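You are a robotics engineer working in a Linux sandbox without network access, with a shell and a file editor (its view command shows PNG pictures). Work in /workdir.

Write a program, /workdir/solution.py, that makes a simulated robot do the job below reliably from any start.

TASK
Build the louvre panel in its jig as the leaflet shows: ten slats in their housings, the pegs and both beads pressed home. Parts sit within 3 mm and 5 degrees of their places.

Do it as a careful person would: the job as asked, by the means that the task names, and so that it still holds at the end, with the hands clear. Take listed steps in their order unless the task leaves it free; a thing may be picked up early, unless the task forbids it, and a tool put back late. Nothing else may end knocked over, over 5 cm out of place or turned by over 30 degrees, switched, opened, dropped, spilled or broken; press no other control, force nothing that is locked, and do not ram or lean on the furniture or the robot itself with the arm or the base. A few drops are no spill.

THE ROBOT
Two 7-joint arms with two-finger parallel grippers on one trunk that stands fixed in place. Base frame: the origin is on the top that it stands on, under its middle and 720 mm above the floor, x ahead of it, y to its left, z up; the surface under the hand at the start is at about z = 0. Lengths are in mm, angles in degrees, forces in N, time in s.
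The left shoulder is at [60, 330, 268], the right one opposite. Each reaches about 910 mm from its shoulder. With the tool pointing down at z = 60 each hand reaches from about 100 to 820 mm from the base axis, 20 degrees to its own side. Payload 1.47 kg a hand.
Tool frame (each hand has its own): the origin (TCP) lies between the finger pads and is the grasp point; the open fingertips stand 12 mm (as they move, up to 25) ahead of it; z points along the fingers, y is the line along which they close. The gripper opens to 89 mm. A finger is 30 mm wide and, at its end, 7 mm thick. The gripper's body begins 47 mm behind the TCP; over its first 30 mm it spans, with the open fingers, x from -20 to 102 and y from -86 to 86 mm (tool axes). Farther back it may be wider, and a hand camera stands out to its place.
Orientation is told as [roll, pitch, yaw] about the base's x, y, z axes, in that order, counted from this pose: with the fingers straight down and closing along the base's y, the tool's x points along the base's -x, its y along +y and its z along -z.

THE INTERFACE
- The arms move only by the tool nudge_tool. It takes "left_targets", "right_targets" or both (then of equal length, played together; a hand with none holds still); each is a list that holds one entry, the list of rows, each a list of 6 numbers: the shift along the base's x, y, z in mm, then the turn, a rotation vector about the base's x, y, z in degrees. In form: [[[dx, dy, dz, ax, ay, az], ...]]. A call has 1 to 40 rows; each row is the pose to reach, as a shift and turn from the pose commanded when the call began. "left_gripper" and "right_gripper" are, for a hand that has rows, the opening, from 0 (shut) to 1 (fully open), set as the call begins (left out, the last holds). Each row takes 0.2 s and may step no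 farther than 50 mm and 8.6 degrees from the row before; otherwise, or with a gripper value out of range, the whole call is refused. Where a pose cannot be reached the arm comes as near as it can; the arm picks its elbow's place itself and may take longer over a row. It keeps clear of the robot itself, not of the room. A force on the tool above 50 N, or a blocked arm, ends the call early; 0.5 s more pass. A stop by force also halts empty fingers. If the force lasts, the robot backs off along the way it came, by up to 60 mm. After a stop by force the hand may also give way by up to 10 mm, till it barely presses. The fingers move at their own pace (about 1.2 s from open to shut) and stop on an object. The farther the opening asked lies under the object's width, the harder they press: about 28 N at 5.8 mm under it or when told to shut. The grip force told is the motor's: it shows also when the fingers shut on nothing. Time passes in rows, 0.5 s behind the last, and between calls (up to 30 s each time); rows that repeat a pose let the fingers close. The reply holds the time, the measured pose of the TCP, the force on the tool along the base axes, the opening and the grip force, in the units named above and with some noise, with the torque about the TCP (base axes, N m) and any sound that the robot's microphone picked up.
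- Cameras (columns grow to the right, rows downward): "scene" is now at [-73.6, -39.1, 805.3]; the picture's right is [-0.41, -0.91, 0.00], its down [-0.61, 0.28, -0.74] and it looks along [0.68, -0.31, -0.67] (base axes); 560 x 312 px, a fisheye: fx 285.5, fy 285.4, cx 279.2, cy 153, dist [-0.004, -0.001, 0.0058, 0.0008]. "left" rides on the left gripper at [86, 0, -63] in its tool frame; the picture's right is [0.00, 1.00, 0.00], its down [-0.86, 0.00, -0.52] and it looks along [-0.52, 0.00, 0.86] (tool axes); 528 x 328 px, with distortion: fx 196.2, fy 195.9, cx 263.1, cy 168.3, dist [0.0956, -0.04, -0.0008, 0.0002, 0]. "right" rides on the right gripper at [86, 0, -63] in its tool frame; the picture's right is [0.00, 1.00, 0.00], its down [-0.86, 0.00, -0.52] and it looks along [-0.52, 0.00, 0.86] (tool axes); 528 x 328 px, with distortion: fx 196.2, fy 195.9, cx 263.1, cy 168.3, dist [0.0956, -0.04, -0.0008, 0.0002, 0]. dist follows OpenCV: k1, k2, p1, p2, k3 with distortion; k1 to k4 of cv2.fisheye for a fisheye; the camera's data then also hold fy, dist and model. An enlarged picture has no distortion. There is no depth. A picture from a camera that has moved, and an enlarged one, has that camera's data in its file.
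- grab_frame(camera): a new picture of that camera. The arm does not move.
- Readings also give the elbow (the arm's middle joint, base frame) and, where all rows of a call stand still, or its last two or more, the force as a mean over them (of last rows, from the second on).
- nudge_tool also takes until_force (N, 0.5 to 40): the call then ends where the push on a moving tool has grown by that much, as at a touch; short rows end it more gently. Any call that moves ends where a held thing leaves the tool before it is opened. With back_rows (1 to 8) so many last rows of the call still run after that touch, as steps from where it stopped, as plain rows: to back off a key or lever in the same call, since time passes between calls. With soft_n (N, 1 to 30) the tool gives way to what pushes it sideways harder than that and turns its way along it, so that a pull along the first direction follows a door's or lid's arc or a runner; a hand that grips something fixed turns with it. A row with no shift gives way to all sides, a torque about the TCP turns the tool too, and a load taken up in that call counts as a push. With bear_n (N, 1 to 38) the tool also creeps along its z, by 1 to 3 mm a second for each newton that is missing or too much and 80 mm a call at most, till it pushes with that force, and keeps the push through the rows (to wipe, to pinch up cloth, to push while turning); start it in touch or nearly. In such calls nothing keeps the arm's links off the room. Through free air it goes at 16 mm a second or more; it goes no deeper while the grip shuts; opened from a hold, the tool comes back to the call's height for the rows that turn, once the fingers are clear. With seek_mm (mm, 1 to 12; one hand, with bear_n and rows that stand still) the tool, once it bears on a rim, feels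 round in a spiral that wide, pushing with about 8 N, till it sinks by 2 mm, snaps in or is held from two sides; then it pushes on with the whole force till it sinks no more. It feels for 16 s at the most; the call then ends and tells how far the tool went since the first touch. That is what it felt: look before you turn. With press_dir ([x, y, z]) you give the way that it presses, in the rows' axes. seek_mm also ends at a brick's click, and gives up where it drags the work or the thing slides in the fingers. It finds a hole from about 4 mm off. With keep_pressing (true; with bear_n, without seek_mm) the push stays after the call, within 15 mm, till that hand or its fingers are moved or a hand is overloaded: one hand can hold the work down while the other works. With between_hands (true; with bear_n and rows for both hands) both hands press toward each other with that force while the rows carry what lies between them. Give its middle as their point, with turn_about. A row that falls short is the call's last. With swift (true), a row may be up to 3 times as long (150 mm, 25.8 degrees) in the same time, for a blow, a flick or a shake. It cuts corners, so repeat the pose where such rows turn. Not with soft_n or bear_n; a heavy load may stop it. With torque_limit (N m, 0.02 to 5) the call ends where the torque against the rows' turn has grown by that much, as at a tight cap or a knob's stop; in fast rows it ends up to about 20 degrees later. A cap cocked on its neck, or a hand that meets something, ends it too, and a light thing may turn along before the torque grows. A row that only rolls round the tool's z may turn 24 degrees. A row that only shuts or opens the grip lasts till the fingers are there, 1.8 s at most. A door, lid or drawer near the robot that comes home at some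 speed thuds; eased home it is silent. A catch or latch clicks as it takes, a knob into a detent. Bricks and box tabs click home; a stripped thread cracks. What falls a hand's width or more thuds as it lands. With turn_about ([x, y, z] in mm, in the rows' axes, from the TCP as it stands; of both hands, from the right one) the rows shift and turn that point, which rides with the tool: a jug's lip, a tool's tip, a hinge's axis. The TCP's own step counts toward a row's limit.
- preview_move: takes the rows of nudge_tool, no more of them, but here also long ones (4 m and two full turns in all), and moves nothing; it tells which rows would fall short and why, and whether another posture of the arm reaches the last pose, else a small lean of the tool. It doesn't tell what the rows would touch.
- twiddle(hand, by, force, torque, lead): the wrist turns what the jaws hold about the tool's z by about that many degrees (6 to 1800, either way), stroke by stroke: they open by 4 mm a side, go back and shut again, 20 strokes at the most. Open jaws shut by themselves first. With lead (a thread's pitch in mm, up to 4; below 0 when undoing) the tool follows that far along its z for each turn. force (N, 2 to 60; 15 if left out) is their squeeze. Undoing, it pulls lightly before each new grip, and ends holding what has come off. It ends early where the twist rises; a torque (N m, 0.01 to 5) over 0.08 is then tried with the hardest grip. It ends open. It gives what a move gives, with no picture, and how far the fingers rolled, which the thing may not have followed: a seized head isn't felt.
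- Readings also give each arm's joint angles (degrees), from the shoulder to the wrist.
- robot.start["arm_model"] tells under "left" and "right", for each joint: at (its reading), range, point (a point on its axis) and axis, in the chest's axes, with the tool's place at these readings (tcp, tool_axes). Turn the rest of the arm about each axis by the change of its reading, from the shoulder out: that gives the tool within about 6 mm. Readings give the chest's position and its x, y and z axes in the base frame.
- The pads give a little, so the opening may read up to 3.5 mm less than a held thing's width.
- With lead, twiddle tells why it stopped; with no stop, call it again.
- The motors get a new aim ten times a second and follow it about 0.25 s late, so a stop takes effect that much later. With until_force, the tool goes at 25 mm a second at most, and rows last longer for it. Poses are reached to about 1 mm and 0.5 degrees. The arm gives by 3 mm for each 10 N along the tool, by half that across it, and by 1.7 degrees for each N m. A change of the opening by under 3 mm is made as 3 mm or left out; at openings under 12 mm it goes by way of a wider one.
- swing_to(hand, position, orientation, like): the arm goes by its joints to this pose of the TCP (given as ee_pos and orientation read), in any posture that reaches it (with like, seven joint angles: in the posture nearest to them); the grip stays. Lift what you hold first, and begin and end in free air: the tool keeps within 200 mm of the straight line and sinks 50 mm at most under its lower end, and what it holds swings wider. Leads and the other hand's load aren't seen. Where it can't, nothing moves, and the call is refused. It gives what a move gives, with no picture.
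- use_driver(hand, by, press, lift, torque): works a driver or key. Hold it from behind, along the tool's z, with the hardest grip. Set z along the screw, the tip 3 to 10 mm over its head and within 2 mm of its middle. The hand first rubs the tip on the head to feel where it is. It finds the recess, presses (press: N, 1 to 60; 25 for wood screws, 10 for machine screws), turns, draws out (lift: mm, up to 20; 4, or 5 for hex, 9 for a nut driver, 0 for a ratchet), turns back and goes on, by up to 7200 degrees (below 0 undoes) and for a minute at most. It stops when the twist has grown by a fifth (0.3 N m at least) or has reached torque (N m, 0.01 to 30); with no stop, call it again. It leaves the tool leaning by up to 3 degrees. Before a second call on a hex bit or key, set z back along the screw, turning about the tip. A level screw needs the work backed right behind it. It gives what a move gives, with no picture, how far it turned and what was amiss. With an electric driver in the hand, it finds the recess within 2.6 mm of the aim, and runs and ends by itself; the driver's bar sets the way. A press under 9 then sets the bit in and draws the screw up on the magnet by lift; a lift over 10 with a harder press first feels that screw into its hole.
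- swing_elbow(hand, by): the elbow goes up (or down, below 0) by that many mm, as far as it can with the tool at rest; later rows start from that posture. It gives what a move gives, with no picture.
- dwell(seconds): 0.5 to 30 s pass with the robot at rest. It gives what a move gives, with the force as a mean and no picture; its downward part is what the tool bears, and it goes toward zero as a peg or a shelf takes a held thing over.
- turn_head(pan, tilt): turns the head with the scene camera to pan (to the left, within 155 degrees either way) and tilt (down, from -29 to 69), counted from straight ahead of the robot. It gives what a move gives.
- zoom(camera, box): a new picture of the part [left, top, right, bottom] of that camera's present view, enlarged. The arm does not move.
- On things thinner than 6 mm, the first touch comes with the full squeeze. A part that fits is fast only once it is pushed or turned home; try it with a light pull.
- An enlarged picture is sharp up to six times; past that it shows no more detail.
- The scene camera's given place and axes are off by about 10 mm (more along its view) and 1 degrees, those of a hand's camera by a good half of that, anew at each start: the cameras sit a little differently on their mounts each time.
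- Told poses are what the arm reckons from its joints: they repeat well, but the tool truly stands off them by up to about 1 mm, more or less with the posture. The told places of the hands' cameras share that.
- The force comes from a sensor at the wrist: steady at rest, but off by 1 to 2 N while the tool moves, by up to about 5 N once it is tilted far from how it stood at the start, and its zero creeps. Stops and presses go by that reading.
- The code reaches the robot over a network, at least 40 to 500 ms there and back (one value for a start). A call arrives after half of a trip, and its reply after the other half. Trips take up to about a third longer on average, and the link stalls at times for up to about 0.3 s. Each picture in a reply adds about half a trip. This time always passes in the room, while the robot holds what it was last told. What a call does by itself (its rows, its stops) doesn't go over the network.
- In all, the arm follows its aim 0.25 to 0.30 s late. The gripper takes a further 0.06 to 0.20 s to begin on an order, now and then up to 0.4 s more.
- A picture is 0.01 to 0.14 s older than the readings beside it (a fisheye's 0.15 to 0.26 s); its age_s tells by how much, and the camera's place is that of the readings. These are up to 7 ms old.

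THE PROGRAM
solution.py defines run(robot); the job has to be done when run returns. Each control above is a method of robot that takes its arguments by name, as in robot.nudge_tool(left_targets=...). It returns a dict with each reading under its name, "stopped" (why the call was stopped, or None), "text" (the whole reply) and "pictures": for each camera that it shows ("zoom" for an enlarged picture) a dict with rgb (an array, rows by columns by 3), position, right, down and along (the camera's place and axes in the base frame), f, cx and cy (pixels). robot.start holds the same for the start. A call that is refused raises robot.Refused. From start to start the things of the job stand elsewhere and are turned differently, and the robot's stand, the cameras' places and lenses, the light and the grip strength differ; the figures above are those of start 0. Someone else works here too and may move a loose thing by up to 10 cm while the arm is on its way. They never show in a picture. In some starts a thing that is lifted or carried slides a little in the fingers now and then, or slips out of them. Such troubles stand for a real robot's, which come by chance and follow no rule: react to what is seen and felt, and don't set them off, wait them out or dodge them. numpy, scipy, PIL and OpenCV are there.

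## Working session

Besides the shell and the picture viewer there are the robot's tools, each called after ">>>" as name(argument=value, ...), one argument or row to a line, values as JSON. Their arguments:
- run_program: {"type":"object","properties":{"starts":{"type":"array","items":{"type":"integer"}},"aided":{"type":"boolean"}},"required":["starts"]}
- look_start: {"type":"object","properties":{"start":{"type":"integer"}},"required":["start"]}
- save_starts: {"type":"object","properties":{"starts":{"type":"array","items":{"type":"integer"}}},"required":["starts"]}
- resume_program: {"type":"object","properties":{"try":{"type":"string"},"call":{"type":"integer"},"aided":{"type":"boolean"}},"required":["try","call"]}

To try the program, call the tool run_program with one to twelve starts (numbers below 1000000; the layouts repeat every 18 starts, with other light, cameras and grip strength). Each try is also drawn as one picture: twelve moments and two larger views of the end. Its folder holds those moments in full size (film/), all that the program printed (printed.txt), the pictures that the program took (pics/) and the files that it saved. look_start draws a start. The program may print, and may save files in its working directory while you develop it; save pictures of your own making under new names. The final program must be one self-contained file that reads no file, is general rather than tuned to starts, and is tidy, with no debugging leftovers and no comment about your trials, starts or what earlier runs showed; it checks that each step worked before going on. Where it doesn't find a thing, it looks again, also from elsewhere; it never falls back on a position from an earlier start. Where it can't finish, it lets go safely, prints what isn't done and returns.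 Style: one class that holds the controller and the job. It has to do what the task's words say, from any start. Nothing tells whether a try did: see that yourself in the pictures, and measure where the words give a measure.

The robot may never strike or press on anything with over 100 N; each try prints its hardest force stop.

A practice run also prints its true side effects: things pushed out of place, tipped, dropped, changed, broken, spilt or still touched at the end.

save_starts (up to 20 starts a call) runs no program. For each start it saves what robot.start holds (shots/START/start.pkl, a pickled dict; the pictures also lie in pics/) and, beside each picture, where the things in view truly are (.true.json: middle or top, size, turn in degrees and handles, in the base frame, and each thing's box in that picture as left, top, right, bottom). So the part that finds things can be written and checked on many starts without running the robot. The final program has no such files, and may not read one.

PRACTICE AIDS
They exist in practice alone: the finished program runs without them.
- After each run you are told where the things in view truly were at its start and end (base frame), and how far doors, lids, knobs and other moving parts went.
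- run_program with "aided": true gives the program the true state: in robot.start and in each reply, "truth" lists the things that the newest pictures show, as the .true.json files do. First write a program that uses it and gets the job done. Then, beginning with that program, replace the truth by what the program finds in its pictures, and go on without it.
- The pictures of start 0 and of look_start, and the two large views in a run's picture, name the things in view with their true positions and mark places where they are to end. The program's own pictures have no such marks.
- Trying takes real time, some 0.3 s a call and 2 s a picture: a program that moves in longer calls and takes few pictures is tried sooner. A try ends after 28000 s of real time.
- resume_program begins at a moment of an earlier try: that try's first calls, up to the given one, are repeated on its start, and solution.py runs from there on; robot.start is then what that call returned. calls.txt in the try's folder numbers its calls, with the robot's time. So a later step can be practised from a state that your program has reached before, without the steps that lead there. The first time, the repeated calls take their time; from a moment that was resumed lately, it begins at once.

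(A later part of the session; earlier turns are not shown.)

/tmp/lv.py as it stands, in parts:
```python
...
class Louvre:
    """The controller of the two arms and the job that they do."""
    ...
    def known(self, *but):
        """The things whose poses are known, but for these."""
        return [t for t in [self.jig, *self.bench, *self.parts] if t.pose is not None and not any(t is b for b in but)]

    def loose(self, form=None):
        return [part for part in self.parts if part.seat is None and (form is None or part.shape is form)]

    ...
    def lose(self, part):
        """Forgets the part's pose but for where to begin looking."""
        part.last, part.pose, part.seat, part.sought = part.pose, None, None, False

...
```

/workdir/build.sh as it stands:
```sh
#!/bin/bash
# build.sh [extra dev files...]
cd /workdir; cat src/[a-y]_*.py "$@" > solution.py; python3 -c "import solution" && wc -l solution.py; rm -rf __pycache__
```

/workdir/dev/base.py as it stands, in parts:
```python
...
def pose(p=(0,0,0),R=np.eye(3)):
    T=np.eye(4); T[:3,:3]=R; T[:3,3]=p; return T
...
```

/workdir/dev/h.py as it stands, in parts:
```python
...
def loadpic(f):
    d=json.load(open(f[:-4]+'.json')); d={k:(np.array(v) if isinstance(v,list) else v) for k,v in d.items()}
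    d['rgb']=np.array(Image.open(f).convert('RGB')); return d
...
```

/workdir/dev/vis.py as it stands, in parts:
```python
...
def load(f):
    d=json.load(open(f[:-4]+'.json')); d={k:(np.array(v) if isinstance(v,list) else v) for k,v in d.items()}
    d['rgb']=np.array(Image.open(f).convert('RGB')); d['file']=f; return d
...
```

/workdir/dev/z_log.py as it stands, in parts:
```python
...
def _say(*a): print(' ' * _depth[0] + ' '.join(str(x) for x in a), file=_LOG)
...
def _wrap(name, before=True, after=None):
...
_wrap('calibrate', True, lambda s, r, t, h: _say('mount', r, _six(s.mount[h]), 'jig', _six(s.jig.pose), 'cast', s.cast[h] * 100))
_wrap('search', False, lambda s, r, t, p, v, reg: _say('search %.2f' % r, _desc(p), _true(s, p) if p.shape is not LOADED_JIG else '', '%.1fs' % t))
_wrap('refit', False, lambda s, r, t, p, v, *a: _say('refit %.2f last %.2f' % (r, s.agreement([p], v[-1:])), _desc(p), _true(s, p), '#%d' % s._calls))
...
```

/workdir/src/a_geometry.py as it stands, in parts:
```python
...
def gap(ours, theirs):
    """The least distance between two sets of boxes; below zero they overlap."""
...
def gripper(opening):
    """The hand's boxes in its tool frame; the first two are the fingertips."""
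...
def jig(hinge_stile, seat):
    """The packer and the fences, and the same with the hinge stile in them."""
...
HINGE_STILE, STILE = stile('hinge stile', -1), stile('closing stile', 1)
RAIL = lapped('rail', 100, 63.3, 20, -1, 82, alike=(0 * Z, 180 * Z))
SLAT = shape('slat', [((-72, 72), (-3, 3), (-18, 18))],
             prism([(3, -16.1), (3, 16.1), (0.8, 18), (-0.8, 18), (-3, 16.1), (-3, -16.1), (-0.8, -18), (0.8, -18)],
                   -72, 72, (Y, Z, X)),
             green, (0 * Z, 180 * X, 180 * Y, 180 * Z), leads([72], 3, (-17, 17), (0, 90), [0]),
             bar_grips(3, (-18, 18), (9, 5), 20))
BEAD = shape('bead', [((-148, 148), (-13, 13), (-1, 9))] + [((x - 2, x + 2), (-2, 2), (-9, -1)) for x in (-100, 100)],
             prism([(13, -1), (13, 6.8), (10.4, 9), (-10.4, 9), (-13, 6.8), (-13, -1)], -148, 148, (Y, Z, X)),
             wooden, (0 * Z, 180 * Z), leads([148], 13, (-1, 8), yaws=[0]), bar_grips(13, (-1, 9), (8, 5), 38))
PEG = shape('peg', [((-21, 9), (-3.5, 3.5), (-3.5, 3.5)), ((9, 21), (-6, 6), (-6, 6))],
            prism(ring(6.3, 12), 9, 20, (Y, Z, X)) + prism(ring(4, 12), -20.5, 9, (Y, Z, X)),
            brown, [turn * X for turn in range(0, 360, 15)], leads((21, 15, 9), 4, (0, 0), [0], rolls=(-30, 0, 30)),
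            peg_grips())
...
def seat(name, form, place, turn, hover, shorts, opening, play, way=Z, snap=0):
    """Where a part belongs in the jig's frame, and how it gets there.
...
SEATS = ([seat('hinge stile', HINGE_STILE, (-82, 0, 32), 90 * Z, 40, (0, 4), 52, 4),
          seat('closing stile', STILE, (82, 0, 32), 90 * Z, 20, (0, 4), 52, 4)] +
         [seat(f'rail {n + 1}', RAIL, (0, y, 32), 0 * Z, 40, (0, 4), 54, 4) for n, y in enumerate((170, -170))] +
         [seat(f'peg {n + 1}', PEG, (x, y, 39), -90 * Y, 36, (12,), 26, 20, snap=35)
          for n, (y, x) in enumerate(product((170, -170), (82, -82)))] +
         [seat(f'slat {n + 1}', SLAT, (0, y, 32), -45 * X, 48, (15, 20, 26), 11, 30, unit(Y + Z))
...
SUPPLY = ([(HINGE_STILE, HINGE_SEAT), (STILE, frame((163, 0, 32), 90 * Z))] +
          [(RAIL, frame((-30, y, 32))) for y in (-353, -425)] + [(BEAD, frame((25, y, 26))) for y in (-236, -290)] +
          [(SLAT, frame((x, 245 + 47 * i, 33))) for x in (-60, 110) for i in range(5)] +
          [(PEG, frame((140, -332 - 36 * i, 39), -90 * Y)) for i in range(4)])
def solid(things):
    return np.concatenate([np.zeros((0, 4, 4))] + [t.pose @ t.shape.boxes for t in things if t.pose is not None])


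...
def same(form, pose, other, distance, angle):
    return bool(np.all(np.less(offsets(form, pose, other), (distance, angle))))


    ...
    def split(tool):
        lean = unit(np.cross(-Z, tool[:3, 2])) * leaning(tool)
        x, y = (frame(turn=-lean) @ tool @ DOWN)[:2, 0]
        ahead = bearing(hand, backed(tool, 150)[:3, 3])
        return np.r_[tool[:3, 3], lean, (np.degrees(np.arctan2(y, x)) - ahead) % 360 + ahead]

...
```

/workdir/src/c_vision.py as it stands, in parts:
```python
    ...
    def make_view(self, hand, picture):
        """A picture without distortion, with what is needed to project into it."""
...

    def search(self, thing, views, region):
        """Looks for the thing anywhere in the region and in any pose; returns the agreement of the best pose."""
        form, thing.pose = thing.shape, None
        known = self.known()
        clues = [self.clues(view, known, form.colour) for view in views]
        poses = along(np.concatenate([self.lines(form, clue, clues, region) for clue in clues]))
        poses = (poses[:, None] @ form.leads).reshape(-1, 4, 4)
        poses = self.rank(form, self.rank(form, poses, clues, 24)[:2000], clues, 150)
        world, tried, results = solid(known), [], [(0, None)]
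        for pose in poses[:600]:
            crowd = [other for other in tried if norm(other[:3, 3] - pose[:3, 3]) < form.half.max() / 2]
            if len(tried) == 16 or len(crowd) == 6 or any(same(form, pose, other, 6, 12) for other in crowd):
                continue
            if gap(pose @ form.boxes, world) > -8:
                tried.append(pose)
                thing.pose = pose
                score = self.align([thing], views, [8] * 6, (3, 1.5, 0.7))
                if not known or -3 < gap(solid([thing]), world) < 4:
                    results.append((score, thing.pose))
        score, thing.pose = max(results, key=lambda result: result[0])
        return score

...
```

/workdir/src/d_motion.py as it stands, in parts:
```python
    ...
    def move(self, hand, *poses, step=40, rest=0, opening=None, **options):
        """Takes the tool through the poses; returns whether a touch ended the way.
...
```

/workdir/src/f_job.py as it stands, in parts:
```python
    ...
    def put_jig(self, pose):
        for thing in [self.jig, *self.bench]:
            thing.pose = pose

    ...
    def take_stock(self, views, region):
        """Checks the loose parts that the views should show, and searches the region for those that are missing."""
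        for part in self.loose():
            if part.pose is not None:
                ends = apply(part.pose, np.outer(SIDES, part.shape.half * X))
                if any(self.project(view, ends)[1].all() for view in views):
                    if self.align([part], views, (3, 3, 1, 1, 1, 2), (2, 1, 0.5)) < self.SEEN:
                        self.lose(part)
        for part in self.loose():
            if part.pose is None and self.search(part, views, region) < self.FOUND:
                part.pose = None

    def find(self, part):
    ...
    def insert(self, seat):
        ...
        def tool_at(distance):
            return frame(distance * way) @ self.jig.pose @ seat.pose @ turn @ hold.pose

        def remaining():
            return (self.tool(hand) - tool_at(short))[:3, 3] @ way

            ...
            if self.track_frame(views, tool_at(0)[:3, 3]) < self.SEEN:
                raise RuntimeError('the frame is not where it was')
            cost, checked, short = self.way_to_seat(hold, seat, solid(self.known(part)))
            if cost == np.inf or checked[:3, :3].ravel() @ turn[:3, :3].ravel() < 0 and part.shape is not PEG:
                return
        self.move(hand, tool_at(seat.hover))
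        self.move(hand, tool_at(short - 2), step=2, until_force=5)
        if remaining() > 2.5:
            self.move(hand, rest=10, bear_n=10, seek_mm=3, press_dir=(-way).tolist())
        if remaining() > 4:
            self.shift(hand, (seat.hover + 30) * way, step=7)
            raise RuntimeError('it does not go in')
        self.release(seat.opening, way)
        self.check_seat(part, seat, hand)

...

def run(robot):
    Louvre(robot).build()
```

```bash
cd /workdir; head -105 runs/021_start1/log.txt | cut -c1-210; tail -1 runs/021_start1/log.txt
```

```text
search 0.62 jig@[ 502.1 -127.3   -3.7    0.1   -0.    -0.4]  0.5s
> calibrate right t=16
mount True [-0.4  5.  -3.4 -0.1  0.1 -0.5] jig [ 497.2 -127.     0.    -0.     0.     0. ] cast [-1.  -3.1]
> calibrate left t=31
mount True [-3.7  2.9  6.7  0.5 -0.4 -0. ] jig [ 496.7 -126.6    0.    -0.     0.    -0.3] cast [-2.4 -2.2]
 search 0.78 rail@[ 442.  -575.8   31.9   -1.6    0.    18.4] err [-0.   0.2 -0.1] yaw 109.0 tilt 0 5.7s
stock hing:0.57 clos:0.51 rail:0.74 rail:0.78 bead:0.66 bead:0.66 slat:0.70 slat:0.64 slat:0.63 slat:0.68 slat:0.59 slat:0.64 slat:0.61 slat:0.63 slat:0.71 slat:0.60 peg:0.58 peg:0.55 peg:0.56 peg:0.63 6.4s
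> fill hinge stile t=75
> fill closing stile t=75
 > pick right grip [  0.   0.  22.   0.   0. 180.] w36 o54 of closing stile@[ 659.4 -127.    31.5   -0.9   -0.7   90.1] t=75
  refit 0.71 last 0.71 closing stile@[ 660.2 -126.9   31.7   -0.7   -0.4   90. ] err [ 0.2  0.1 -0.3] yaw 90.0 tilt 0 #42
  refit 0.73 last 0.73 closing stile@[ 660.1 -126.9   31.9   -0.6   -0.3   90. ] err [ 0.1  0.1 -0.1] yaw 90.0 tilt 0 #44
  . #46 r {'until_force': 4} [659.8, -126.4, 53.7] F [-0.2, -0.3, 0.1] w 54.0 J [26, 43, -9, 85, 8, 52, -75]  
  . #47 r  [659.8, -126.4, 54.0] F [0.1, 0.0, -0.1] w 35.9 J [26, 43, -9, 85, 8, 52, -76]  
   refit 0.74 last 0.74 closing stile@[ 660.1 -127.6   68.2   -0.2   -0.5   90. ] err [ 0.1 -0.6  0.2] yaw 90.0 tilt 0 #49
   held [   0.7    0.6   21.6   -0.3   -0.2 -179.9]
 > insert closing stile t=97
   refit 0.75 last 0.75 closing stile@[ 578.4 -127.4   72.    -0.3    0.1   90. ] err [ 0.4 -0.4  0. ] yaw 90.0 tilt 0 #52
   held [   1.1    0.7   21.6   -0.1   -0.3 -179.9]
  frame 0.81 [496.67, -127.94, -0.08]
   refit 0.74 last 0.74 closing stile@[ 578.8 -127.5   51.4   -0.3   -0.    90. ] err [ 0.8 -0.5  0.4] yaw 90.0 tilt 0 #54
   held [   0.6    0.2   22.3   -0.2   -0.2 -179.9]
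  frame 0.85 [496.76, -127.56, -0.17]
  . #56 r {'until_force': 5} [578.6, -126.9, 54.3] F [0.4, 0.3, -1.9] w 35.9 J [30, 30, -10, 107, 7, 44, -73] row 11 (right hand): TOUCH; the commanded pose now lies on the row's l 
   frame 0.66 [496.98, -127.19, 0.02]
   refit 0.58 last 0.58 closing stile@[ 579.2 -127.8   32.4    0.6    0.5   89.9] err [ 0.2 -0.8  0.4] yaw 90.0 tilt 0 #60
  proud 0.4
> fill rail 1 t=113
 > pick right grip [  0.    0.   21.7   0.    0.  180. ] w40 o58 of rail@[ 467.  -480.1   32.2   -1.8    0.1   -0. ] t=113
  refit 0.84 last 0.84 rail@[ 467.  -479.9   32.    -1.4    0.1    0. ] err [ 0.   0.1 -0. ] yaw 90.0 tilt 0 #63
  refit 0.85 last 0.81 rail@[ 467.  -479.8   31.7   -1.     0.3    0. ] err [ 0.   0.2 -0.3] yaw 90.0 tilt 0 #66
  . #68 r {'until_force': 4} [467.3, -478.7, 53.7] F [-0.3, -0.4, -0.5] w 58.5 J [19, 14, -38, 136, 14, 34, -29]  
  . #69 r  [467.2, -478.8, 53.6] F [-0.2, -0.3, 0.2] w 39.6 J [19, 14, -38, 136, 14, 34, -29]  
   refit 0.71 last 0.71 rail@[ 466.8 -479.5   67.5   -1.1    0.3   -0.1] err [-0.2  0.5 -0.5] yaw 90.0 tilt 0 #71
   held [  0.3   0.   22.5  -0.2   0.  180. ]
 > insert rail 1 t=130
   refit 0.70 last 0.70 rail@[497.2  42.8  92.3   0.1   0.3  -0.1] err [ 0.2 -0.2 -0.7] yaw 90.0 tilt 1 #74
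   held [  0.    0.   22.5  -0.4   0.1 180. ]
  frame 0.76 [497.1, -127.45, -0.12]
   refit 0.74 last 0.74 rail@[497.3  42.9  71.7   0.1  -0.2  -0.1] err [-0.7 -0.1 -1.3] yaw 90.0 tilt 1 #76
   held [  0.5   0.3  22.5  -0.5   0.1 180. ]
  frame 0.79 [496.85, -127.72, -0.11]
  . #78 r {'until_force': 5} [498.2, 42.9, 68.5] F [-0.2, -0.2, -1.2] w 39.6 J [52, 31, -12, 102, 8, 47, 36] row 16 (right hand): TOUCH; the commanded pose now lies on the row's l 
  . #79 r {'bear_n': 10, 'seek_mm': 3} [497.4, 44.2, 53.4] F [-0.4, -0.2, 0.0] w 39.6 J [50, 34, -11, 101, 9, 47, 35] row 11 (right hand): it sank and bears again, or is held from two side ['the right tool went
   frame 0.65 [496.88, -127.21, -0.07]
   refit 0.62 last 0.62 rail@[497.   44.2  31.   -0.1   0.7  -0.9] err [-0.  -0.8 -1. ] yaw 89.0 tilt 0 #83
  proud -1.0
> fill rail 2 t=155
 > pick right grip [  0.    0.   21.7   0.    0.  180. ] w40 o58 of rail@[ 442.  -575.8   31.9   -1.6    0.    18.4] t=155
  refit 0.82 last 0.82 rail@[ 442.5 -575.8   31.8   -1.3    0.1   18.6] err [ 0.5  0.2 -0.2] yaw 109.0 tilt 0 #86
  refit 0.44 last 0.01 rail@[ 442.5 -575.8   31.8   -1.2    0.1   18.6] err [-25.5 -85.8  -0.2] yaw 107.0 tilt 0 #89
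  !! pick the rail is not where it was
 > find rail@None t=165
   search 0.79 rail@[ 468.2 -489.3   31.9    0.8    0.1   17.4] err [ 0.2  0.7 -0.1] yaw 107.0 tilt 0 1.8s
   search 0.10 peg@[ 682.  -509.2   23.   -13.6   39.1 -149.4] err [ 45.   57.8 -16. ] yaw 90.0 tilt 0 0.8s
   search 0.10 peg@[ 682.  -509.2   23.   -13.6   39.1 -149.4] err [ 45.   57.8 -16. ] yaw 90.0 tilt 0 0.8s
  stock rail:0.79 bead:0.72 bead:0.53 slat:0.31 slat:0.27 slat:0.00 slat:0.00 slat:0.00 slat:0.00 slat:0.00 slat:0.00 slat:0.00 slat:0.00 peg:0.39 peg:- peg:- peg:0.42 3.6s
 > pick right grip [  0.    0.   21.7   0.    0.  180. ] w40 o58 of rail@[ 468.2 -489.3   31.9    0.8    0.1   17.4] t=180
  refit 0.86 last 0.86 rail@[ 468.  -489.4   32.     0.8    0.2   17.5] err [-0.   0.6  0. ] yaw 107.0 tilt 0 #101
  refit 0.85 last 0.79 rail@[ 468.  -489.5   31.7    0.5    0.3   17.5] err [-0.   0.5 -0.3] yaw 107.0 tilt 0 #104
  . #106 r {'until_force': 4} [468.7, -489.1, 53.6] F [0.0, -0.2, 0.1] w 58.1 J [15, 14, -36, 135, 15, 34, -49]  
  . #107 r  [468.6, -489.0, 53.5] F [-0.1, -0.1, 0.6] w 39.6 J [15, 14, -36, 135, 15, 34, -49]  
   refit 0.72 last 0.72 rail@[ 468.  -489.6   67.6   -0.     0.3   17.4] err [ 0.   0.4 -0.4] yaw 107.0 tilt 0 #109
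   held [  0.4   0.   22.3  -0.2   0.  179.9]
 > insert rail 2 t=198
   refit 0.66 last 0.66 rail@[ 495.8 -296.9   92.3   -0.1    0.1   -0.1] err [-1.2  0.1 -0.7] yaw 90.0 tilt 0 #112
   held [  1.1   0.   22.2  -0.3  -0.  179.9]
  frame 0.70 [496.71, -127.24, 0.02]
   refit 0.69 last 0.69 rail@[ 497.5 -297.2   71.9   -0.1    0.1   -0.1] err [-0.5 -0.2 -1.1] yaw 90.0 tilt 0 #114
   held [  0.6   0.3  21.9  -0.2   0.1 179.9]
  frame 0.72 [496.78, -127.3, 0.06]
  . #116 r {'until_force': 5} [498.0, -296.8, 68.4] F [-0.5, -0.1, -0.8] w 39.6 J [33, 11, -29, 135, 9, 36, -2] row 16 (right hand): TOUCH; the commanded pose now lies on the row's l 
  . #117 r {'bear_n': 10, 'seek_mm': 3} [496.7, -296.4, 53.0] F [-0.9, -0.2, 0.7] w 39.6 J [32, 13, -27, 135, 11, 35, -4] row 11 (right hand): it sank and bears again, or is held from two side ['the right tool 
   frame 0.66 [496.77, -126.65, 0.16]
   refit 0.71 last 0.71 rail@[ 496.2 -296.3   32.1   -0.1    0.2    0.1] err [0.2 0.7 0.1] yaw 90.0 tilt 0 #122
  proud 0.0
> fill peg 1 t=219
 > find peg@None t=219
   search 0.00 peg@None  1.0s
   search 0.00 peg@None  0.9s
  stock bead:0.56 bead:0.57 slat:0.00 slat:0.00 slat:0.00 slat:0.00 slat:0.00 slat:0.00 slat:0.00 slat:0.00 slat:0.00 slat:0.00 peg:0.63 peg:- peg:- peg:0.67 2.0s
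   search 0.30 peg@[ 632.9 -483.6   68.1   55.5   27.   -79.1] err [-4.1 47.4 29.1] yaw 90.0 tilt 0 2.0s
   search 0.30 peg@[ 632.9 -483.6   68.1   55.5   27.   -79.1] err [-4.1 47.4 29.1] yaw 90.0 tilt 0 1.8s
  stock bead:0.67 bead:0.63 slat:0.74 slat:0.64 slat:0.64 slat:0.72 slat:0.70 slat:0.69 slat:0.61 slat:0.65 slat:0.69 slat:0.65 peg:0.56 peg:- peg:- peg:0.59 4.2s
   search 0.26 peg@[ 633.3 -542.9   70.5  -53.4   22.1   78.7] err [ -3.7 -11.9  31.5] yaw 90.0 tilt 0 1.1s
   search 0.26 peg@[ 633.3 -542.9   70.5  -53.4   22.1   78.7] err [ -3.7 -11.9  31.5] yaw 90.0 tilt 0 1.0s
  stock bead:0.77 bead:0.67 slat:0.00 slat:0.00 slat:0.00 slat:0.00 slat:0.00 slat:0.00 slat:0.00 slat:0.00 slat:0.00 slat:0.00 peg:0.58 peg:- peg:- peg:0.62 2.1s
   search 0.50 peg@[ 639.8 -525.4   64.1   60.   -17.1   77.7] err [ 2.8  5.6 25.1] yaw 90.0 tilt 0 1.0s
   search 0.00 peg@None  0.9s
  stock bead:0.61 bead:0.64 slat:0.00 slat:0.00 slat:0.00 slat:0.00 slat:0.00 slat:0.00 slat:0.00 slat:0.00 slat:0.00 slat:0.00 peg:0.66 peg:0.50 peg:- peg:0.62 2.0s
 > find peg@None t=287
   search 0.00 peg@None  1.1s
   search 0.00 peg@None  1.0s
  stock bead:0.70 bead:0.57 slat:0.00 slat:0.00 slat:0.00 slat:0.00 slat:0.00 slat:0.00 slat:0.00 slat:0.00 slat:0.00 slat:0.00 peg:0.63 peg:- peg:- peg:0.66 2.2s
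   search 0.30 peg@[ 633.8 -515.8   65.3   44.3   11.4  -86.4] err [-3.2 15.2 26.3] yaw 90.0 tilt 0 2.3s
   search 0.30 peg@[ 633.8 -515.8   65.3   44.3   11.4  -86.4] err [-3.2 15.2 26.3] yaw 90.0 tilt 0 2.0s
  stock bead:0.68 bead:0.63 slat:0.73 slat:0.65 slat:0.64 slat:0.70 slat:0.72 slat:0.73 slat:0.66 slat:0.65 slat:0.74 slat:0.65 peg:0.61 peg:- peg:- peg:0.65 4.7s
   search 0.00 peg@None  1.1s
   search 0.00 peg@None  1.0s
  stock bead:0.77 bead:0.71 slat:0.00 slat:0.00 slat:0.00 slat:0.00 slat:0.00 slat:0.00 slat:0.00 slat:0.00 slat:0.00 slat:0.00 peg:0.57 peg:- peg:- peg:0.62 2.2s
   search 0.00 peg@None  1.3s
   search 0.00 peg@None  1.2s
  stock bead:0.60 bead:0.64 slat:0.00 slat:0.00 slat:0.00 slat:0.00 slat:0.00 slat:0.00 slat:0.00 slat:0.00 slat:0.00 slat:0.00 peg:0.67 peg:- peg:- peg:0.65 2.6s
   search 0.02 peg@[ 700.1 -543.9   18.9  -30.2   36.3 -152.7]  1.2s
   search 0.02 peg@[ 700.1 -543.9   18.9  -30.2   36.3 -152.7]  1.1s
END t=2983 calls 1265 cpu 724
```

```bash
cd /workdir && grep -n -A3 "> pick.*peg" runs/021_start1/log.txt | cut -c1-200 | head -40; ls runs/021_start1/pics | grep zoom | head -20 | tr '\n' ' '; sed -n '79p' runs/021_start1/calls.txt | cut -c1-400
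```

```text
215: > pick right grip [-13.    0.   18.1   0.    0.    0. ] w8 o26 of peg@[ 631.9 -479.8   84.7   -2.3   -2.2  -92.3] t=769
216-  refit 0.06 last 0.05 peg@[ 630.4 -478.3   84.4   -2.3   -2.   -86.9] err [-6.6 52.7 45.4] yaw 90.0 tilt 0 #360
217-  !! pick the peg is not where it was
218- > find peg@None t=778
--
257: > pick right grip [-13.    0.   22.6   0.    0.  180. ] w8 o26 of peg@[ 631.9 -490.    83.8    7.5    7.8  -87.9] t=913
258-  refit 0.12 last 0.12 peg@[ 630.3 -494.1   82.6    7.5    7.5  -86.5] err [-6.7 36.9 43.6] yaw 90.0 tilt 0 #421
259-  !! pick the peg is not where it was
260- > find peg@None t=926
--
402: > pick right grip [ 38.3   0.    8.1  96.7   0.  151.8] w13 o31 of peg@[ 631.9 -474.2   80.6   16.5  -14.8   95.1] t=1447
403-  refit 0.31 last 0.24 peg@[ 632.9 -473.3   79.6   16.3  -14.5   94.9] err [-4.1 57.7 40.6] yaw 90.0 tilt 0 #637
404-  !! pick the peg is not where it was
405- > find peg@None t=1455
--
531: > pick right grip [ 22.    0.   18.1   0.    0.  180. ] w13 o31 of peg@[ 635.7 -501.3   60.7   -0.1   -0.1  -88.3] t=1906
532-  refit 0.10 last 0.08 peg@[ 636.1 -500.3   60.8   -0.1    0.1  -89.4] err [-0.9 30.7 21.8] yaw 90.0 tilt 0 #827
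533-  !! pick the peg is not where it was
534- > find peg@None t=1920
--
572: > pick right grip [-13.    0.   18.1   0.    0.    0. ] w8 o26 of peg@[ 634.  -474.6   72.7   -1.8    1.8   91.5] t=2044
573-  refit 0.16 last 0.16 peg@[ 636.2 -471.9   72.5   -2.1    2.1   91.3] err [-0.8 59.1 33.5] yaw 90.0 tilt 0 #883
574-  !! pick the peg is not where it was
575- > find peg@None t=2056
--
615: > pick right grip [22.   0.  18.1  0.   0.   0. ] w13 o31 of peg@[ 632.9 -493.5   78.5   -2.2   -2.2  -89.4] t=2181
616-  refit 0.13 last 0.12 peg@[ 630.2 -501.3   78.9   -2.1   -1.9  -86. ] err [-6.8 29.7 39.9] yaw 90.0 tilt 0 #941
617-  !! pick the peg is not where it was
618- > find peg@None t=2192
--
754: > pick right grip [22.   0.  18.1  0.   0.   0. ] w13 o31 of peg@[ 636.1 -499.1   62.    -0.7   -0.6  -94.2] t=2669
755-  refit 0.08 last 0.08 peg@[ 634.1 -501.4   62.3   -0.7   -0.7  -98.1] err [-2.9 29.6 23.3] yaw 90.0 tilt 0 #1143
756-  !! pick the peg is not where it was
757- > find peg@None t=2680
--
797: > pick right grip [22.   0.  18.1  0.   0.   0. ] w13 o31 of peg@[ 632.5 -496.9   77.2   -2.9   -2.9  -89.4] t=2815
798-  refit 0.10 last 0.09 peg@[ 630.  -502.3   77.5   -2.8   -2.7  -86.8] err [-7.  28.7 38.5] yaw 90.0 tilt 0 #1202
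799-  !! pick the peg is not where it was
800- > find peg@None t=2826
--
1009_zoom.json 1009_zoom.png 1215_zoom.json 1215_zoom.png 1275_zoom.json 1275_zoom.png 1338_zoom.json 1338_zoom.png 409_zoom.json 409_zoom.png 473_zoom.json 473_zoom.png 697_zoom.json 697_zoom.png 893_zoom.json 893_zoom.png 950_zoom.json 950_zoom.png 79 148.9 s nudge_tool
```

```bash
cd /workdir && python3 - <<'E'
def sub(f,a,b):
    s=open(f).read(); assert a in s,(f,a); open(f,'w').write(s.replace(a,b))
sub('src/c_vision.py','''    def search(self, thing, views, region):
        """Looks for the thing anywhere in the region and in any pose; returns the agreement of the best pose."""''','''    def search(self, thing, views, region, hints=()):
        """Looks for the thing at the hints and anywhere in the region; returns the agreement of the best pose."""''')
sub('src/c_vision.py','''        for pose in poses[:600]:
            crowd = [other for other in tried if norm(other[:3, 3] - pose[:3, 3]) < form.half.max() / 2]
            if len(tried) == 16 or''','''        for pose in [*hints, *poses[:600]]:
            crowd = [other for other in tried if norm(other[:3, 3] - pose[:3, 3]) < form.half.max() / 2]
            if len(tried) == 16 + len(hints) or''')
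sub('src/c_vision.py','''            if gap(pose @ form.boxes, world) > -8:''','''            if any(pose is hint for hint in hints) or gap(pose @ form.boxes, world) > -8:''')
sub('src/c_vision.py','''                if not known or -3 < gap(solid([thing]), world) < 4:''','''                if not known or -3 < gap(solid([thing]), world) < 4 or any(same(form, thing.pose, hint, 3, 8) for hint in hints):''')
sub('src/f_job.py','''(2, 1, 0.5)) < self.SEEN:
                        self.lose(part)
        for part in self.loose():
            if part.pose is None and self.search(part, views, region) < self.FOUND:
                part.pose = None
''','''(2, 1, 0.5)) < (0.2 if part.shape is PEG else self.SEEN):
                        self.lose(part)
        for part in self.loose():
            if part.pose is None:
                places = [part.last] + [self.jig.pose @ pose for form, pose in SUPPLY + [(s.shape, s.pose) for s in SEATS] if form is part.shape]
                hints = [pose for pose in places if not any(same(part.shape, pose, t.pose, 15, 30) for t in self.known() if t.shape is part.shape)]
                if self.search(part, views, region, hints) < self.FOUND:
                    part.pose = None
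''')
sub('src/f_job.py','''            self.move(hand, rest=10, bear_n=10, seek_mm=3, press_dir=(-way).tolist())
''','''            self.move(hand, rest=10, bear_n=10, seek_mm=3, press_dir=(-way).tolist())
            if remaining() < 4:
                self.move(hand, tool_at(short + 0.5), step=1, until_force=4)
''')
sub('dev/z_log.py',"lambda s, r, t, p, v, reg: _say('search","lambda s, r, t, p, v, *a: _say('search")
sub('dev/z_log.py','''def run(robot):''','''_pics = [0]
def _made(s, r, t, *a): r.index = _pics[0]; _pics[0] += 1
_wrap('make_view', False, _made)
_FORMS = [HINGE_STILE, STILE, RAIL, SLAT, BEAD, PEG]
def _dumping(name):
    f = getattr(Louvre, name)
    def g(self, part, views, *a, **k):
        if self.parts and any(part is p for p in self.parts):
            with open('dump.pkl', 'ab') as out:
                pickle.dump(dict(name=name, call=self._calls, mount=self.mount, cast=self.cast, jig=self.jig.pose, part=[p is part for p in self.parts].index(True),
                                 parts=[(p.pose, p.seat and p.seat.name) for p in self.parts], views=[(v.hand, v.index, v.gripper.astype(np.float32)) for v in views],
                                 args=[x if np.size(x) < 2000 else None for x in a], truth=getattr(self, '_truth', None), held=bool(self.hold)), out)
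        return f(self, part, views, *a, **k)
    setattr(Louvre, name, g)
_dumping('search'); _dumping('refit')
def run(robot):''')
open('dev/h.py','a').write('''
def dumps(run):
    out=[]
    with open(run+'/dump.pkl','rb') as f:
        while True:
            try: out.append(pickle.load(f))
            except EOFError: return out
def restore(run,d):
    class R: start=pickle.load(open('/workdir/shots/1/start.pkl','rb'))
    L=Louvre(R); L.put_jig(d['jig']); L.mount=d['mount']; L.cast=d['cast']
    L.parts=[Record(shape=f,pose=p,seat=next((s for s in SEATS if s.name==n),None)) for (f,_),(p,n) in zip(SUPPLY,d['parts'])]
    fs=sorted((f for f in glob.glob(run+'/pics/*.png') if not os.path.basename(f).startswith('000_')),key=lambda f:int(os.path.basename(f).split('_')[0]))
    vs=[]
    for h,i,g in d['views']:
        v=L.make_view(h,loadpic(fs[i])); v.gripper=g.astype(float); v.file=fs[i]; vs.append(v)
    return L,L.parts[d['part']],vs
''')
E
./build.sh dev/z_log.py
```

```text
1272 solution.py
```

>>> run_program(
  starts=[1],
  aided=true,
)

```text
start 1: the program ran to its end; ended at 2800 s after 1309 calls; force stops 0; side effects: none; picture: runs/022_start1/film.png
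truly, at the start (base frame, mm): closing stile middle [660.0, -127.0, 32.0], turned 90.0 degrees; louvre rail middle [442.0, -576.0, 32.0], turned 109.0 degrees; louvre rail middle [467.0, -480.0, 32.0], turned 90.0 degrees; louvre slat middle [607.0, 118.0, 33.0], turned 90.0 degrees; louvre slat middle [607.0, 165.0, 33.0], turned 90.0 degrees; louvre slat middle [607.0, 212.0, 33.0], turned 90.0 degrees; louvre slat middle [607.0, 259.0, 33.0], turned 90.0 degrees; louvre slat middle [607.0, 306.0, 33.0], turned 90.0 degrees; louvre slat middle [437.0, 118.0, 33.0], turned 90.0 degrees; louvre slat middle [437.0, 165.0, 33.0], turned 90.0 degrees; louvre slat middle [437.0, 212.0, 33.0], turned 90.0 degrees; louvre slat middle [437.0, 259.0, 33.0], turned 90.0 degrees; louvre slat middle [437.0, 306.0, 33.0], turned 90.0 degrees; cover bead middle [522.0, -417.0, 26.0], turned -180.0 degrees; oak peg middle [637.0, -567.0, 39.0], turned 90.0 degrees; oak peg middle [637.0, -531.0, 39.0], turned 90.0 degrees
truly, at the end (base frame, mm): closing stile middle [579.0, -126.0, 32.0], turned 90.0 degrees; louvre rail middle [497.0, -297.0, 32.0], turned 90.0 degrees; louvre rail middle [497.0, 43.0, 32.0], turned 90.0 degrees; louvre slat middle [607.0, 118.0, 33.0], turned 90.0 degrees; louvre slat middle [607.0, 165.0, 33.0], turned 90.0 degrees; louvre slat middle [607.0, 212.0, 33.0], turned 90.0 degrees; louvre slat middle [607.0, 259.0, 33.0], turned 90.0 degrees; louvre slat middle [607.0, 306.0, 33.0], turned 90.0 degrees; louvre slat middle [437.0, 118.0, 33.0], turned 90.0 degrees; louvre slat middle [437.0, 165.0, 33.0], turned 90.0 degrees; louvre slat middle [437.0, 212.0, 33.0], turned 90.0 degrees; louvre slat middle [437.0, 259.0, 33.0], turned 90.0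 degrees; louvre slat middle [437.0, 306.0, 33.0], turned 90.0 degrees; cover bead middle [522.0, -417.0, 26.0], turned -180.0 degrees; oak peg middle [415.0, 43.0, 40.0], turned 174.0 degrees; oak peg middle [627.0, -326.0, 21.0], turned -68.0 degrees
peg 1: the fingers met something above the peg
peg 1: it does not go in
peg 2: the peg is not where it was
peg 3: it does not go in
peg 3: the peg is not in its place
A peg is nowhere to be seen.
peg 3: the peg slipped out of the fingers
peg 3: no peg can be taken
A peg is nowhere to be seen.
A peg is nowhere to be seen.
peg 3: the peg is not where it was
peg 3: no peg can be taken
A peg is nowhere to be seen.
peg 3: no peg can be taken
A peg is nowhere to be seen.
A peg is nowhere to be seen.
peg 3: the peg is not where it was
peg 3: the peg is not where it was
Not done: peg 3, peg 4, slat 1, slat 2, slat 3, slat 4, slat 5, slat 6, slat 7, slat 8, slat 9, slat 10, bead 1, bead 2
```

```bash
cd /workdir; sed -n '/> fill peg 1/,$p' runs/022_start1/log.txt | grep -v "^ *stock" | cut -c1-185 | sed 's/; the commanded.*//' | head -135
```

```text
> fill peg 1 t=212
 > pick right grip [ 35.5   0.    0.  -35.2  84.9 -35.2] w13 o31 of peg@[ 636.4 -459.2   39.4 -116.1  -20.6 -116.5] t=212
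  refit 0.41 last 0.30 peg@[ 637.1 -458.7   37.9 -116.4  -20.8 -116.4] err [ 0.1 72.3 -1.1] yaw 90.0 tilt 0 #112
  refit 0.51 last 0.30 peg@[ 638.6 -459.3   32.  -116.7  -20.4 -115.8] err [ 1.6 71.7 -7. ] yaw 90.0 tilt 0 #115
  . #117 r {'until_force': 4} [639.0, -459.5, 73.4] F [-0.8, 0.0, 0.8] w 30.3 J [-3, 34, -12, 96, 9, 51, 7] row 14 (right hand): TOUCH
  !! pick the fingers met something above the peg
 > find peg@None t=224
   search 0.48 peg@[ 636.4 -458.3   33.3   -0.1  -87.6    0. ] err [-0.6 72.7 -5.7] yaw 90.0 tilt 0 1.2s
 > pick right grip [35.5  0.   0.   0.  90.   0. ] w13 o31 of peg@[ 637.1 -494.6   40.   123.7   -7.1  124.1] t=234
  refit 0.70 last 0.57 peg@[ 637.5 -494.7   40.   123.7   -7.2  124. ] err [ 0.5 36.3  1. ] yaw 90.0 tilt 0 #126
  refit 0.75 last 0.56 peg@[ 637.6 -494.7   40.1  123.7   -7.1  124. ] err [ 0.6 36.3  1.1] yaw 90.0 tilt 0 #129
  . #131 r {'until_force': 4} [637.0, -494.6, 75.6] F [-0.3, -0.2, -0.1] w 30.7 J [-8, 35, -9, 95, 7, 51, -13]  
  . #132 r  [637.0, -494.7, 75.5] F [-0.4, -0.3, -0.1] w 12.9 J [-8, 35, -9, 95, 7, 51, -13]  
   refit 0.61 last 0.56 peg@[ 640.  -495.2   76.2  117.2   -6.8  129.8] err [ 3.  35.8 37.2] yaw 90.0 tilt 0 #135
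   held [35.2 -0.1  1.1  0.  84.3 -0. ]
 > insert peg 1 t=250
   refit 0.40 last 0.40 peg@[577.8  45.4  95.8  93.7 -54.1  88.6] err [-59.2 576.4  56.8] yaw 90.0 tilt 0 #139
   held [35.  -0.   2.2  0.  87.4  0. ]
  frame 0.65 [496.24, -127.52, -0.3]
   refit 0.54 last 0.51 peg@[580.2  39.7  74.3  88.3 -51.2  92.4] err [ 1.2 -2.3  1.3] yaw 37.0 tilt 3 #142
   held [35.4  0.1  1.6  0.  84.8 -0. ]
  frame 0.64 [496.33, -127.31, -0.23]
  . #144 r {'until_force': 5} [580.1, 40.8, 106.0] F [-0.4, -0.6, 0.8] w 12.9 J [38, 40, -5, 81, 10, 59, 89] row 6 (right hand): TOUCH
  . #145 r {'bear_n': 10, 'seek_mm': 3} [579.7, 40.8, 101.9] F [1.5, -1.1, 7.9] w 12.9 J [38, 39, -5, 83, 10, 57, 90]  ['the right tool went since the first touch: [-0.6, -0.3, -4.2]']
  !! insert it does not go in
 > insert peg 1 t=284
   refit 0.50 last 0.43 peg@[581.7  38.9  95.  -47.5 -82.3 -46.7] err [ 0.7 -1.1 -2. ] yaw -137.0 tilt 8 #151
   held [34.8 -0.2  5.  -0.1 86.2  0. ]
  frame 0.62 [496.38, -127.55, -0.12]
   refit 0.57 last 0.56 peg@[579.6  41.1  75.  -48.1 -82.9 -46.1] err [ 1.6 -2.9 -2. ] yaw -137.0 tilt 7 #154
   held [35.1 -0.3  5.3 -0.1 88.4  0.1]
  frame 0.62 [496.44, -127.52, -0.1]
  . #156 r {'until_force': 5} [576.0, 47.2, 91.4] F [0.5, 0.0, -0.6] w 12.9 J [20, 44, 23, 80, -20, 60, -72] row 14 (right hand): TOUCH
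  . #157 r {'bear_n': 10, 'seek_mm': 3} [578.2, 44.8, 83.9] F [-0.9, -0.3, 0.2] w 12.9 J [20, 44, 23, 80, -20, 60, -73] row 11 (right hand): it sank and bears again, or is held from two
  . #158 r {'until_force': 4} [577.0, 46.1, 84.3] F [0.0, -0.9, -1.9] w 12.9 J [20, 44, 23, 80, -20, 60, -72] row 5 (right hand): TOUCH
   frame 0.57 [496.53, -126.34, 0.02]
   refit 0.56 last 0.43 peg@[578.1  44.3  52.4  -0.2 -93.4   0.2] err [-58.9 575.3  13.4] yaw 90.0 tilt 0 #163
  proud 13.4
 > press peg@[578.1  44.3  52.4  -0.2 -93.4   0.2] peg 1 35 t=315
  . #165 l  [578.2, 43.5, 137.8] F [0.1, 0.5, 0.5] w 0.0 J [22, 28, 8, 94, -4, 58, 32]  
  . #167 l {'until_force': 3} [578.8, 44.2, 97.3] F [-0.5, 0.4, 0.6] w 0.0 J [22, 32, 8, 96, -5, 53, 32] row 10 (left hand): TOUCH
  . #168 l {'bear_n': 35} [578.4, 44.0, 83.8] F [-0.8, 0.9, 34.4] w 0.0 J [22, 32, 8, 98, -5, 49, 32]  ['heard: snap']
> fill peg 2 t=336
 > pick right grip [ 35.5   0.    0.  -35.2  84.9 -35.2] w13 o31 of peg@[ 636.9 -530.7   40.1 -111.   -28.3 -111.5] t=336
  refit 0.54 last 0.44 peg@[ 637.2 -530.5   38.5 -111.1  -27.7 -110.9] err [ 0.2  0.5 -0.5] yaw 90.0 tilt 0 #173
  refit 0.36 last 0.06 peg@[ 637.2 -530.6   38.1 -111.2  -27.4 -110.7] err [ 0.2  0.4 -0.9] yaw 90.0 tilt 0 #176
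  !! pick the peg is not where it was
 > find peg@None t=346
   search 0.47 peg@[ 637.1 -529.8   38.2 -110.8  -25.6 -109.8] err [ 0.1  1.2 -0.8] yaw 90.0 tilt 0 1.2s
 > pick right grip [ 35.5   0.   -0.  -69.3  69.3 -69.3] w13 o31 of peg@[ 637.2 -566.3   39.9  -98.4  -44.1  -98.9] t=359
  refit 0.70 last 0.58 peg@[ 637.5 -566.7   40.4  -98.3  -45.1  -99.5] err [0.5 0.3 1.4] yaw 90.0 tilt 0 #186
  refit 0.74 last 0.58 peg@[ 637.8 -566.8   39.6  -98.2  -46.7 -100.4] err [0.8 0.2 0.6] yaw 90.0 tilt 0 #189
  . #191 r {'until_force': 4} [636.8, -565.8, 73.7] F [-0.6, -0.1, 0.9] w 30.0 J [-12, 38, -13, 90, 10, 50, 14]  
  . #192 r  [636.9, -565.8, 73.9] F [0.2, 0.0, 0.8] w 12.9 J [-12, 38, -13, 90, 10, 50, 14]  
   refit 0.62 last 0.56 peg@[ 638.7 -567.7   74.9  -97.7  -49.6 -102.3] err [ 1.7 -0.7  0.9] yaw 90.0 tilt 0 #195
   held [ 34.3   0.4  -0.2 -70.6  67.  -67.1]
 > insert peg 2 t=376
   refit 0.48 last 0.45 peg@[412.9  41.5  95.4 -38.  -83.9 -32.4] err [-1.1 -0.5  0.4] yaw 176.0 tilt 5 #199
   held [ 34.2   1.3   0.2 -69.   70.  -69.8]
  frame 0.65 [496.48, -127.39, 0.01]
   refit 0.64 last 0.57 peg@[416.4  44.1  75.5 -32.8 -86.3 -37.9] err [0.4 0.1 0.5] yaw 176.0 tilt 1 #202
   held [ 34.4   1.4   0.2 -70.5  67.6 -67.4]
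  frame 0.66 [496.17, -127.53, -0.03]
  . #204 r {'until_force': 5} [415.5, 44.5, 92.6] F [0.2, 0.7, -0.8] w 12.9 J [30, 21, 18, 114, -8, 49, 8] row 11 (right hand): TOUCH
  . #205 r {'bear_n': 10, 'seek_mm': 3} [416.1, 44.6, 87.3] F [-0.5, -0.8, 0.5] w 12.9 J [30, 22, 18, 114, -9, 48, 8] row 9 (right hand): it sank and bears again, or is held from two si
  . #206 r {'until_force': 4} [416.0, 44.5, 87.3] F [-0.2, 0.9, 2.0] w 12.9 J [30, 22, 18, 114, -9, 48, 7]  
   frame 0.66 [496.43, -127.29, -0.02]
   refit 0.53 last 0.40 peg@[414.8  42.6  54.1   0.1 -86.9  -0.2] err [-0.2 -0.4  2.1] yaw 175.0 tilt 1 #211
  proud 15.0
 > press peg@[414.8  42.6  54.1   0.1 -86.9  -0.2] peg 2 35 t=402
  . #213 l  [415.1, 42.1, 139.0] F [-0.2, 0.2, -0.1] w 0.0 J [17, 5, 22, 127, -2, 48, 41]  
  . #215 l {'until_force': 3} [415.0, 42.4, 97.3] F [-0.1, 0.0, 0.5] w 0.0 J [18, 10, 22, 130, -5, 42, 43] row 9 (left hand): TOUCH
  . #216 l {'bear_n': 35} [414.4, 42.6, 83.8] F [-0.4, -0.2, 34.0] w 0.0 J [18, 11, 21, 131, -6, 38, 43]  ['heard: snap']
> fill peg 3 t=421
 > pick right grip [ 37.5   0.    4.4 109.6   0.  142.8] w13 o31 of peg@[ 637.1 -529.8   38.2  -49.   -77.1  -51.3] t=421
  refit 0.67 last 0.58 peg@[ 637.2 -530.3   40.1  -48.8  -76.8  -51.4] err [0.2 0.7 1.1] yaw 90.0 tilt 0 #221
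  refit 0.74 last 0.58 peg@[ 637.4 -530.4   41.8  -48.4  -76.5  -51.8] err [0.4 0.6 2.8] yaw 90.0 tilt 0 #224
  . #226 r {'until_force': 4} [636.3, -528.8, 79.6] F [0.0, -0.1, -0.3] w 30.3 J [-8, 32, -11, 102, -4, 39, 52]  
  . #227 r  [636.3, -528.7, 79.9] F [-0.1, 0.0, 0.2] w 12.9 J [-8, 32, -11, 102, -4, 39, 52]  
   refit 0.40 last 0.35 peg@[ 639.4 -534.6   77.7  -48.5  -77.   -51.7] err [ 1.4 -4.6  2.7] yaw 90.0 tilt 1 #230
   held [  37.6   -0.1    8.9 -110.2   -0.  -142.3]
 > insert peg 3 t=439
   refit 0.35 last 0.25 peg@[ 577.5 -296.8   88.2  -28.1  -67.   -38.8] err [ 2.5 -2.8 -3.8] yaw 110.0 tilt 3 #234
   held [  39.4   -0.1   22.1  -85.2   -0.1 -158.5]
  frame 0.59 [497.44, -127.03, -0.04]
   refit 0.39 last 0.27 peg@[ 579.4 -296.4   75.1  -35.   -84.4  -35.3] err [ 3.4 -3.4 -1.9] yaw 108.0 tilt 22 #237
   held [  39.4   -0.1   22.2  -84.3   -0.1 -159. ]
  frame 0.65 [496.9, -126.45, 0.0]
  . #239 r {'until_force': 5} [562.5, -281.0, 101.1] F [-0.5, 0.3, 0.0] w 12.9 J [22, 11, -10, 132, -59, 32, 108] row 10 (right hand): TOUCH
  . #240 r {'bear_n': 10, 'seek_mm': 3} [564.5, -279.8, 95.3] F [-2.9, -0.2, 8.0] w 12.9 J [22, 13, -10, 131, -60, 31, 109]  ['the right tool went since the first touch: [0.9, 0.9, -5.2
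  !! insert it does not go in
 > insert peg 3 t=472
   refit 0.39 last 0.28 peg@[ 578.1 -296.6   93.9  -35.1  -84.4  -35.1] err [ 4.1 -3.6 -6.1] yaw 102.0 tilt 18 #245
   held [  39.4   -0.1   22.   -83.6   -0.1 -159.4]
  frame 0.55 [497.43, -126.79, -0.12]
   refit 0.42 last 0.33 peg@[ 574.  -291.7   65.   -43.8 -105.2  -29.2] err [ -1.    0.3 -16. ] yaw 101.0 tilt 18 #248
   held [ 51.5   0.1  -4.9 112.2  -0.1 140.5]
  frame 0.61 [497.14, -127.08, -0.07]
  . #250 r {'until_force': 5} [582.8, -300.3, 106.9] F [-0.5, -0.5, 0.7] w 12.9 J [9, 15, -4, 122, -15, 36, 63] row 13 (right hand): TOUCH
  . #251 r {'bear_n': 10, 'seek_mm': 3} [583.2, -299.9, 102.9] F [-0.1, -2.9, 8.6] w 12.9 J [10, 15, -4, 123, -16, 34, 63]  ['the right tool went since the first touch: [-0.3, 0.4, -4.0
  . #252 r {'until_force': 4} [583.3, -299.6, 102.9] F [0.3, -1.5, 7.9] w 12.9 J [10, 15, -4, 122, -15, 35, 64]  
   frame 0.61 [497.65, -126.8, 0.07]
   refit 0.06 last 0.07 peg@[ 579.9 -295.6   37.7   -0.2  -89.9    0.3] err [-47.1  30.4  16.7] yaw -68.0 tilt 85 #257
  !! insert the peg is not in its place
 > find peg@None t=507
   search 0.37 peg@[ 626.1 -326.3   24.4   -6.5    6.4 -176.7] err [-0.9 -0.3  3.4] yaw -68.0 tilt 85 1.4s
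   search 0.41 peg@[ 625.4 -323.7   19.4    6.8    0.8  176. ] err [-1.6  2.3 -1.6] yaw -68.0 tilt 85 2.6s
   search 0.33 peg@[ 635.4 -446.3   62.2   -4.3  -40.3   87. ] err [   8.4 -120.3   41.2] yaw -68.0 tilt 85 1.4s
   search 0.25 peg@[ 626.3 -324.9   26.1  -19.     0.1 -173. ] err [-0.7  1.1  5.1] yaw -68.0 tilt 85 1.4s
   search 0.57 slat@[ 684.4 -330.7   27.4   93.5   94.5   50. ] err [  77.4 -448.7   -5.6] yaw 90.0 tilt 0 1.5s
   search 0.26 peg@[ 623.6 -327.6   24.6    5.6  -43.1 -161.5] err [-3.4 -1.6  3.6] yaw -68.0 tilt 85 0.8s
   search 0.26 peg@[ 623.6 -327.6   24.6    5.6  -43.1 -161.5] err [-3.4 -1.6  3.6] yaw -68.0 tilt 85 0.8s
   search 0.33 peg@[ 626.8 -324.4   21.5    4.6    0.2 -174.3] err [-0.2  1.6  0.5] yaw -68.0 tilt 85 1.1s
   search 0.33 peg@[ 626.8 -324.4   21.5    4.6    0.2 -174.3] err [-0.2  1.6  0.5] yaw -68.0 tilt 85 1.0s
   search 0.37 slat@[710.3 111.4  11.2  60.3  59.6  75.3] err [103.3  -6.6 -21.8] yaw 90.0 tilt 0 1.6s
   search 0.45 peg@[ 633.2 -303.7   32.6   44.2   13.1  127.2] err [ 6.2 22.3 11.6] yaw -68.0 tilt 85 1.1s
   search 0.45 peg@[ 609.9 -321.1   27.6   44.3   -1.4   90.9] err [-17.1   4.9   6.6] yaw -68.0 tilt 85 1.1s
  . #317 r  [607.8, -576.3, 160.4] F [0.1, -0.6, -0.1] w 88.8 J [-30, 29, 8, 90, -4, 62, -77]  ['the right upper arm leant on something, up to 5 N']
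   search 0.29 slat@[ 709.  -472.8   19.5   49.5   50.    79. ] err [ 102.  -590.8  -13.5] yaw 90.0 tilt 0 1.4s
   search 0.59 peg@[ 638.  -458.6   40.    -0.7  -90.8    0.8] err [  11.  -132.6   19. ] yaw -68.0 tilt 85 1.1s
   search 0.24 peg@[ 627.7 -329.1   21.7    1.8  -45.1  167.7] err [ 0.7 -3.1  0.7] yaw -68.0 tilt 85 1.1s
   search 0.71 slat@[437.8 211.4  34.3   4.3   0.1  -0. ] err [ 0.8 -0.6  1.3] yaw 90.0 tilt 0 1.6s
   search 0.30 peg@[ 471.8 -269.2   21.7    0.1   46.6  173.6] err [-155.2   56.8    0.7] yaw -68.0 tilt 85 1.0s
   search 0.06 peg@[ 638.  -566.4   40.9    3.4  -85.5   -3.4] err [  11.  -240.4   19.9] yaw -68.0 tilt 85 1.1s
   search 0.06 peg@[ 638.  -566.4   40.9    3.4  -85.5   -3.4] err [  11.  -240.4   19.9] yaw -68.0 tilt 85 0.9s
   search 0.00 peg@None  1.1s
   search 0.00 peg@None  1.0s
   search 0.00 peg@[ 636.7   38.3   23.3   -5.7   42.8 -159.9] err [221.7  -4.7 -15.7] yaw 175.0 tilt 0 1.1s
   search 0.00 peg@[ 636.7   38.3   23.3   -5.7   42.8 -159.9] err [221.7  -4.7 -15.7] yaw 175.0 tilt 0 1.0s
   search 0.38 peg@[423.8  65.7  68.  -21.7 -24.3  49.8] err [ 8.8 22.7 29. ] yaw 175.0 tilt 0 1.0s
   search 0.38 peg@[423.8  65.7  68.  -21.7 -24.3  49.8] err [ 8.8 22.7 29. ] yaw 175.0 tilt 0 1.0s
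   search 0.37 peg@[418.3  71.6  70.3  36.5  17.3 103. ] err [ 3.3 28.6 31.3] yaw 175.0 tilt 0 0.7s
   search 0.37 peg@[418.3  71.6  70.3  36.5  17.3 103. ] err [ 3.3 28.6 31.3] yaw 175.0 tilt 0 0.7s
 > find peg@None t=732
   search 0.66 peg@[ 637.2 -458.5   40.2   -0.4  -88.9   -0.2] err [  10.2 -132.5   19.2] yaw -68.0 tilt 85 1.4s
```

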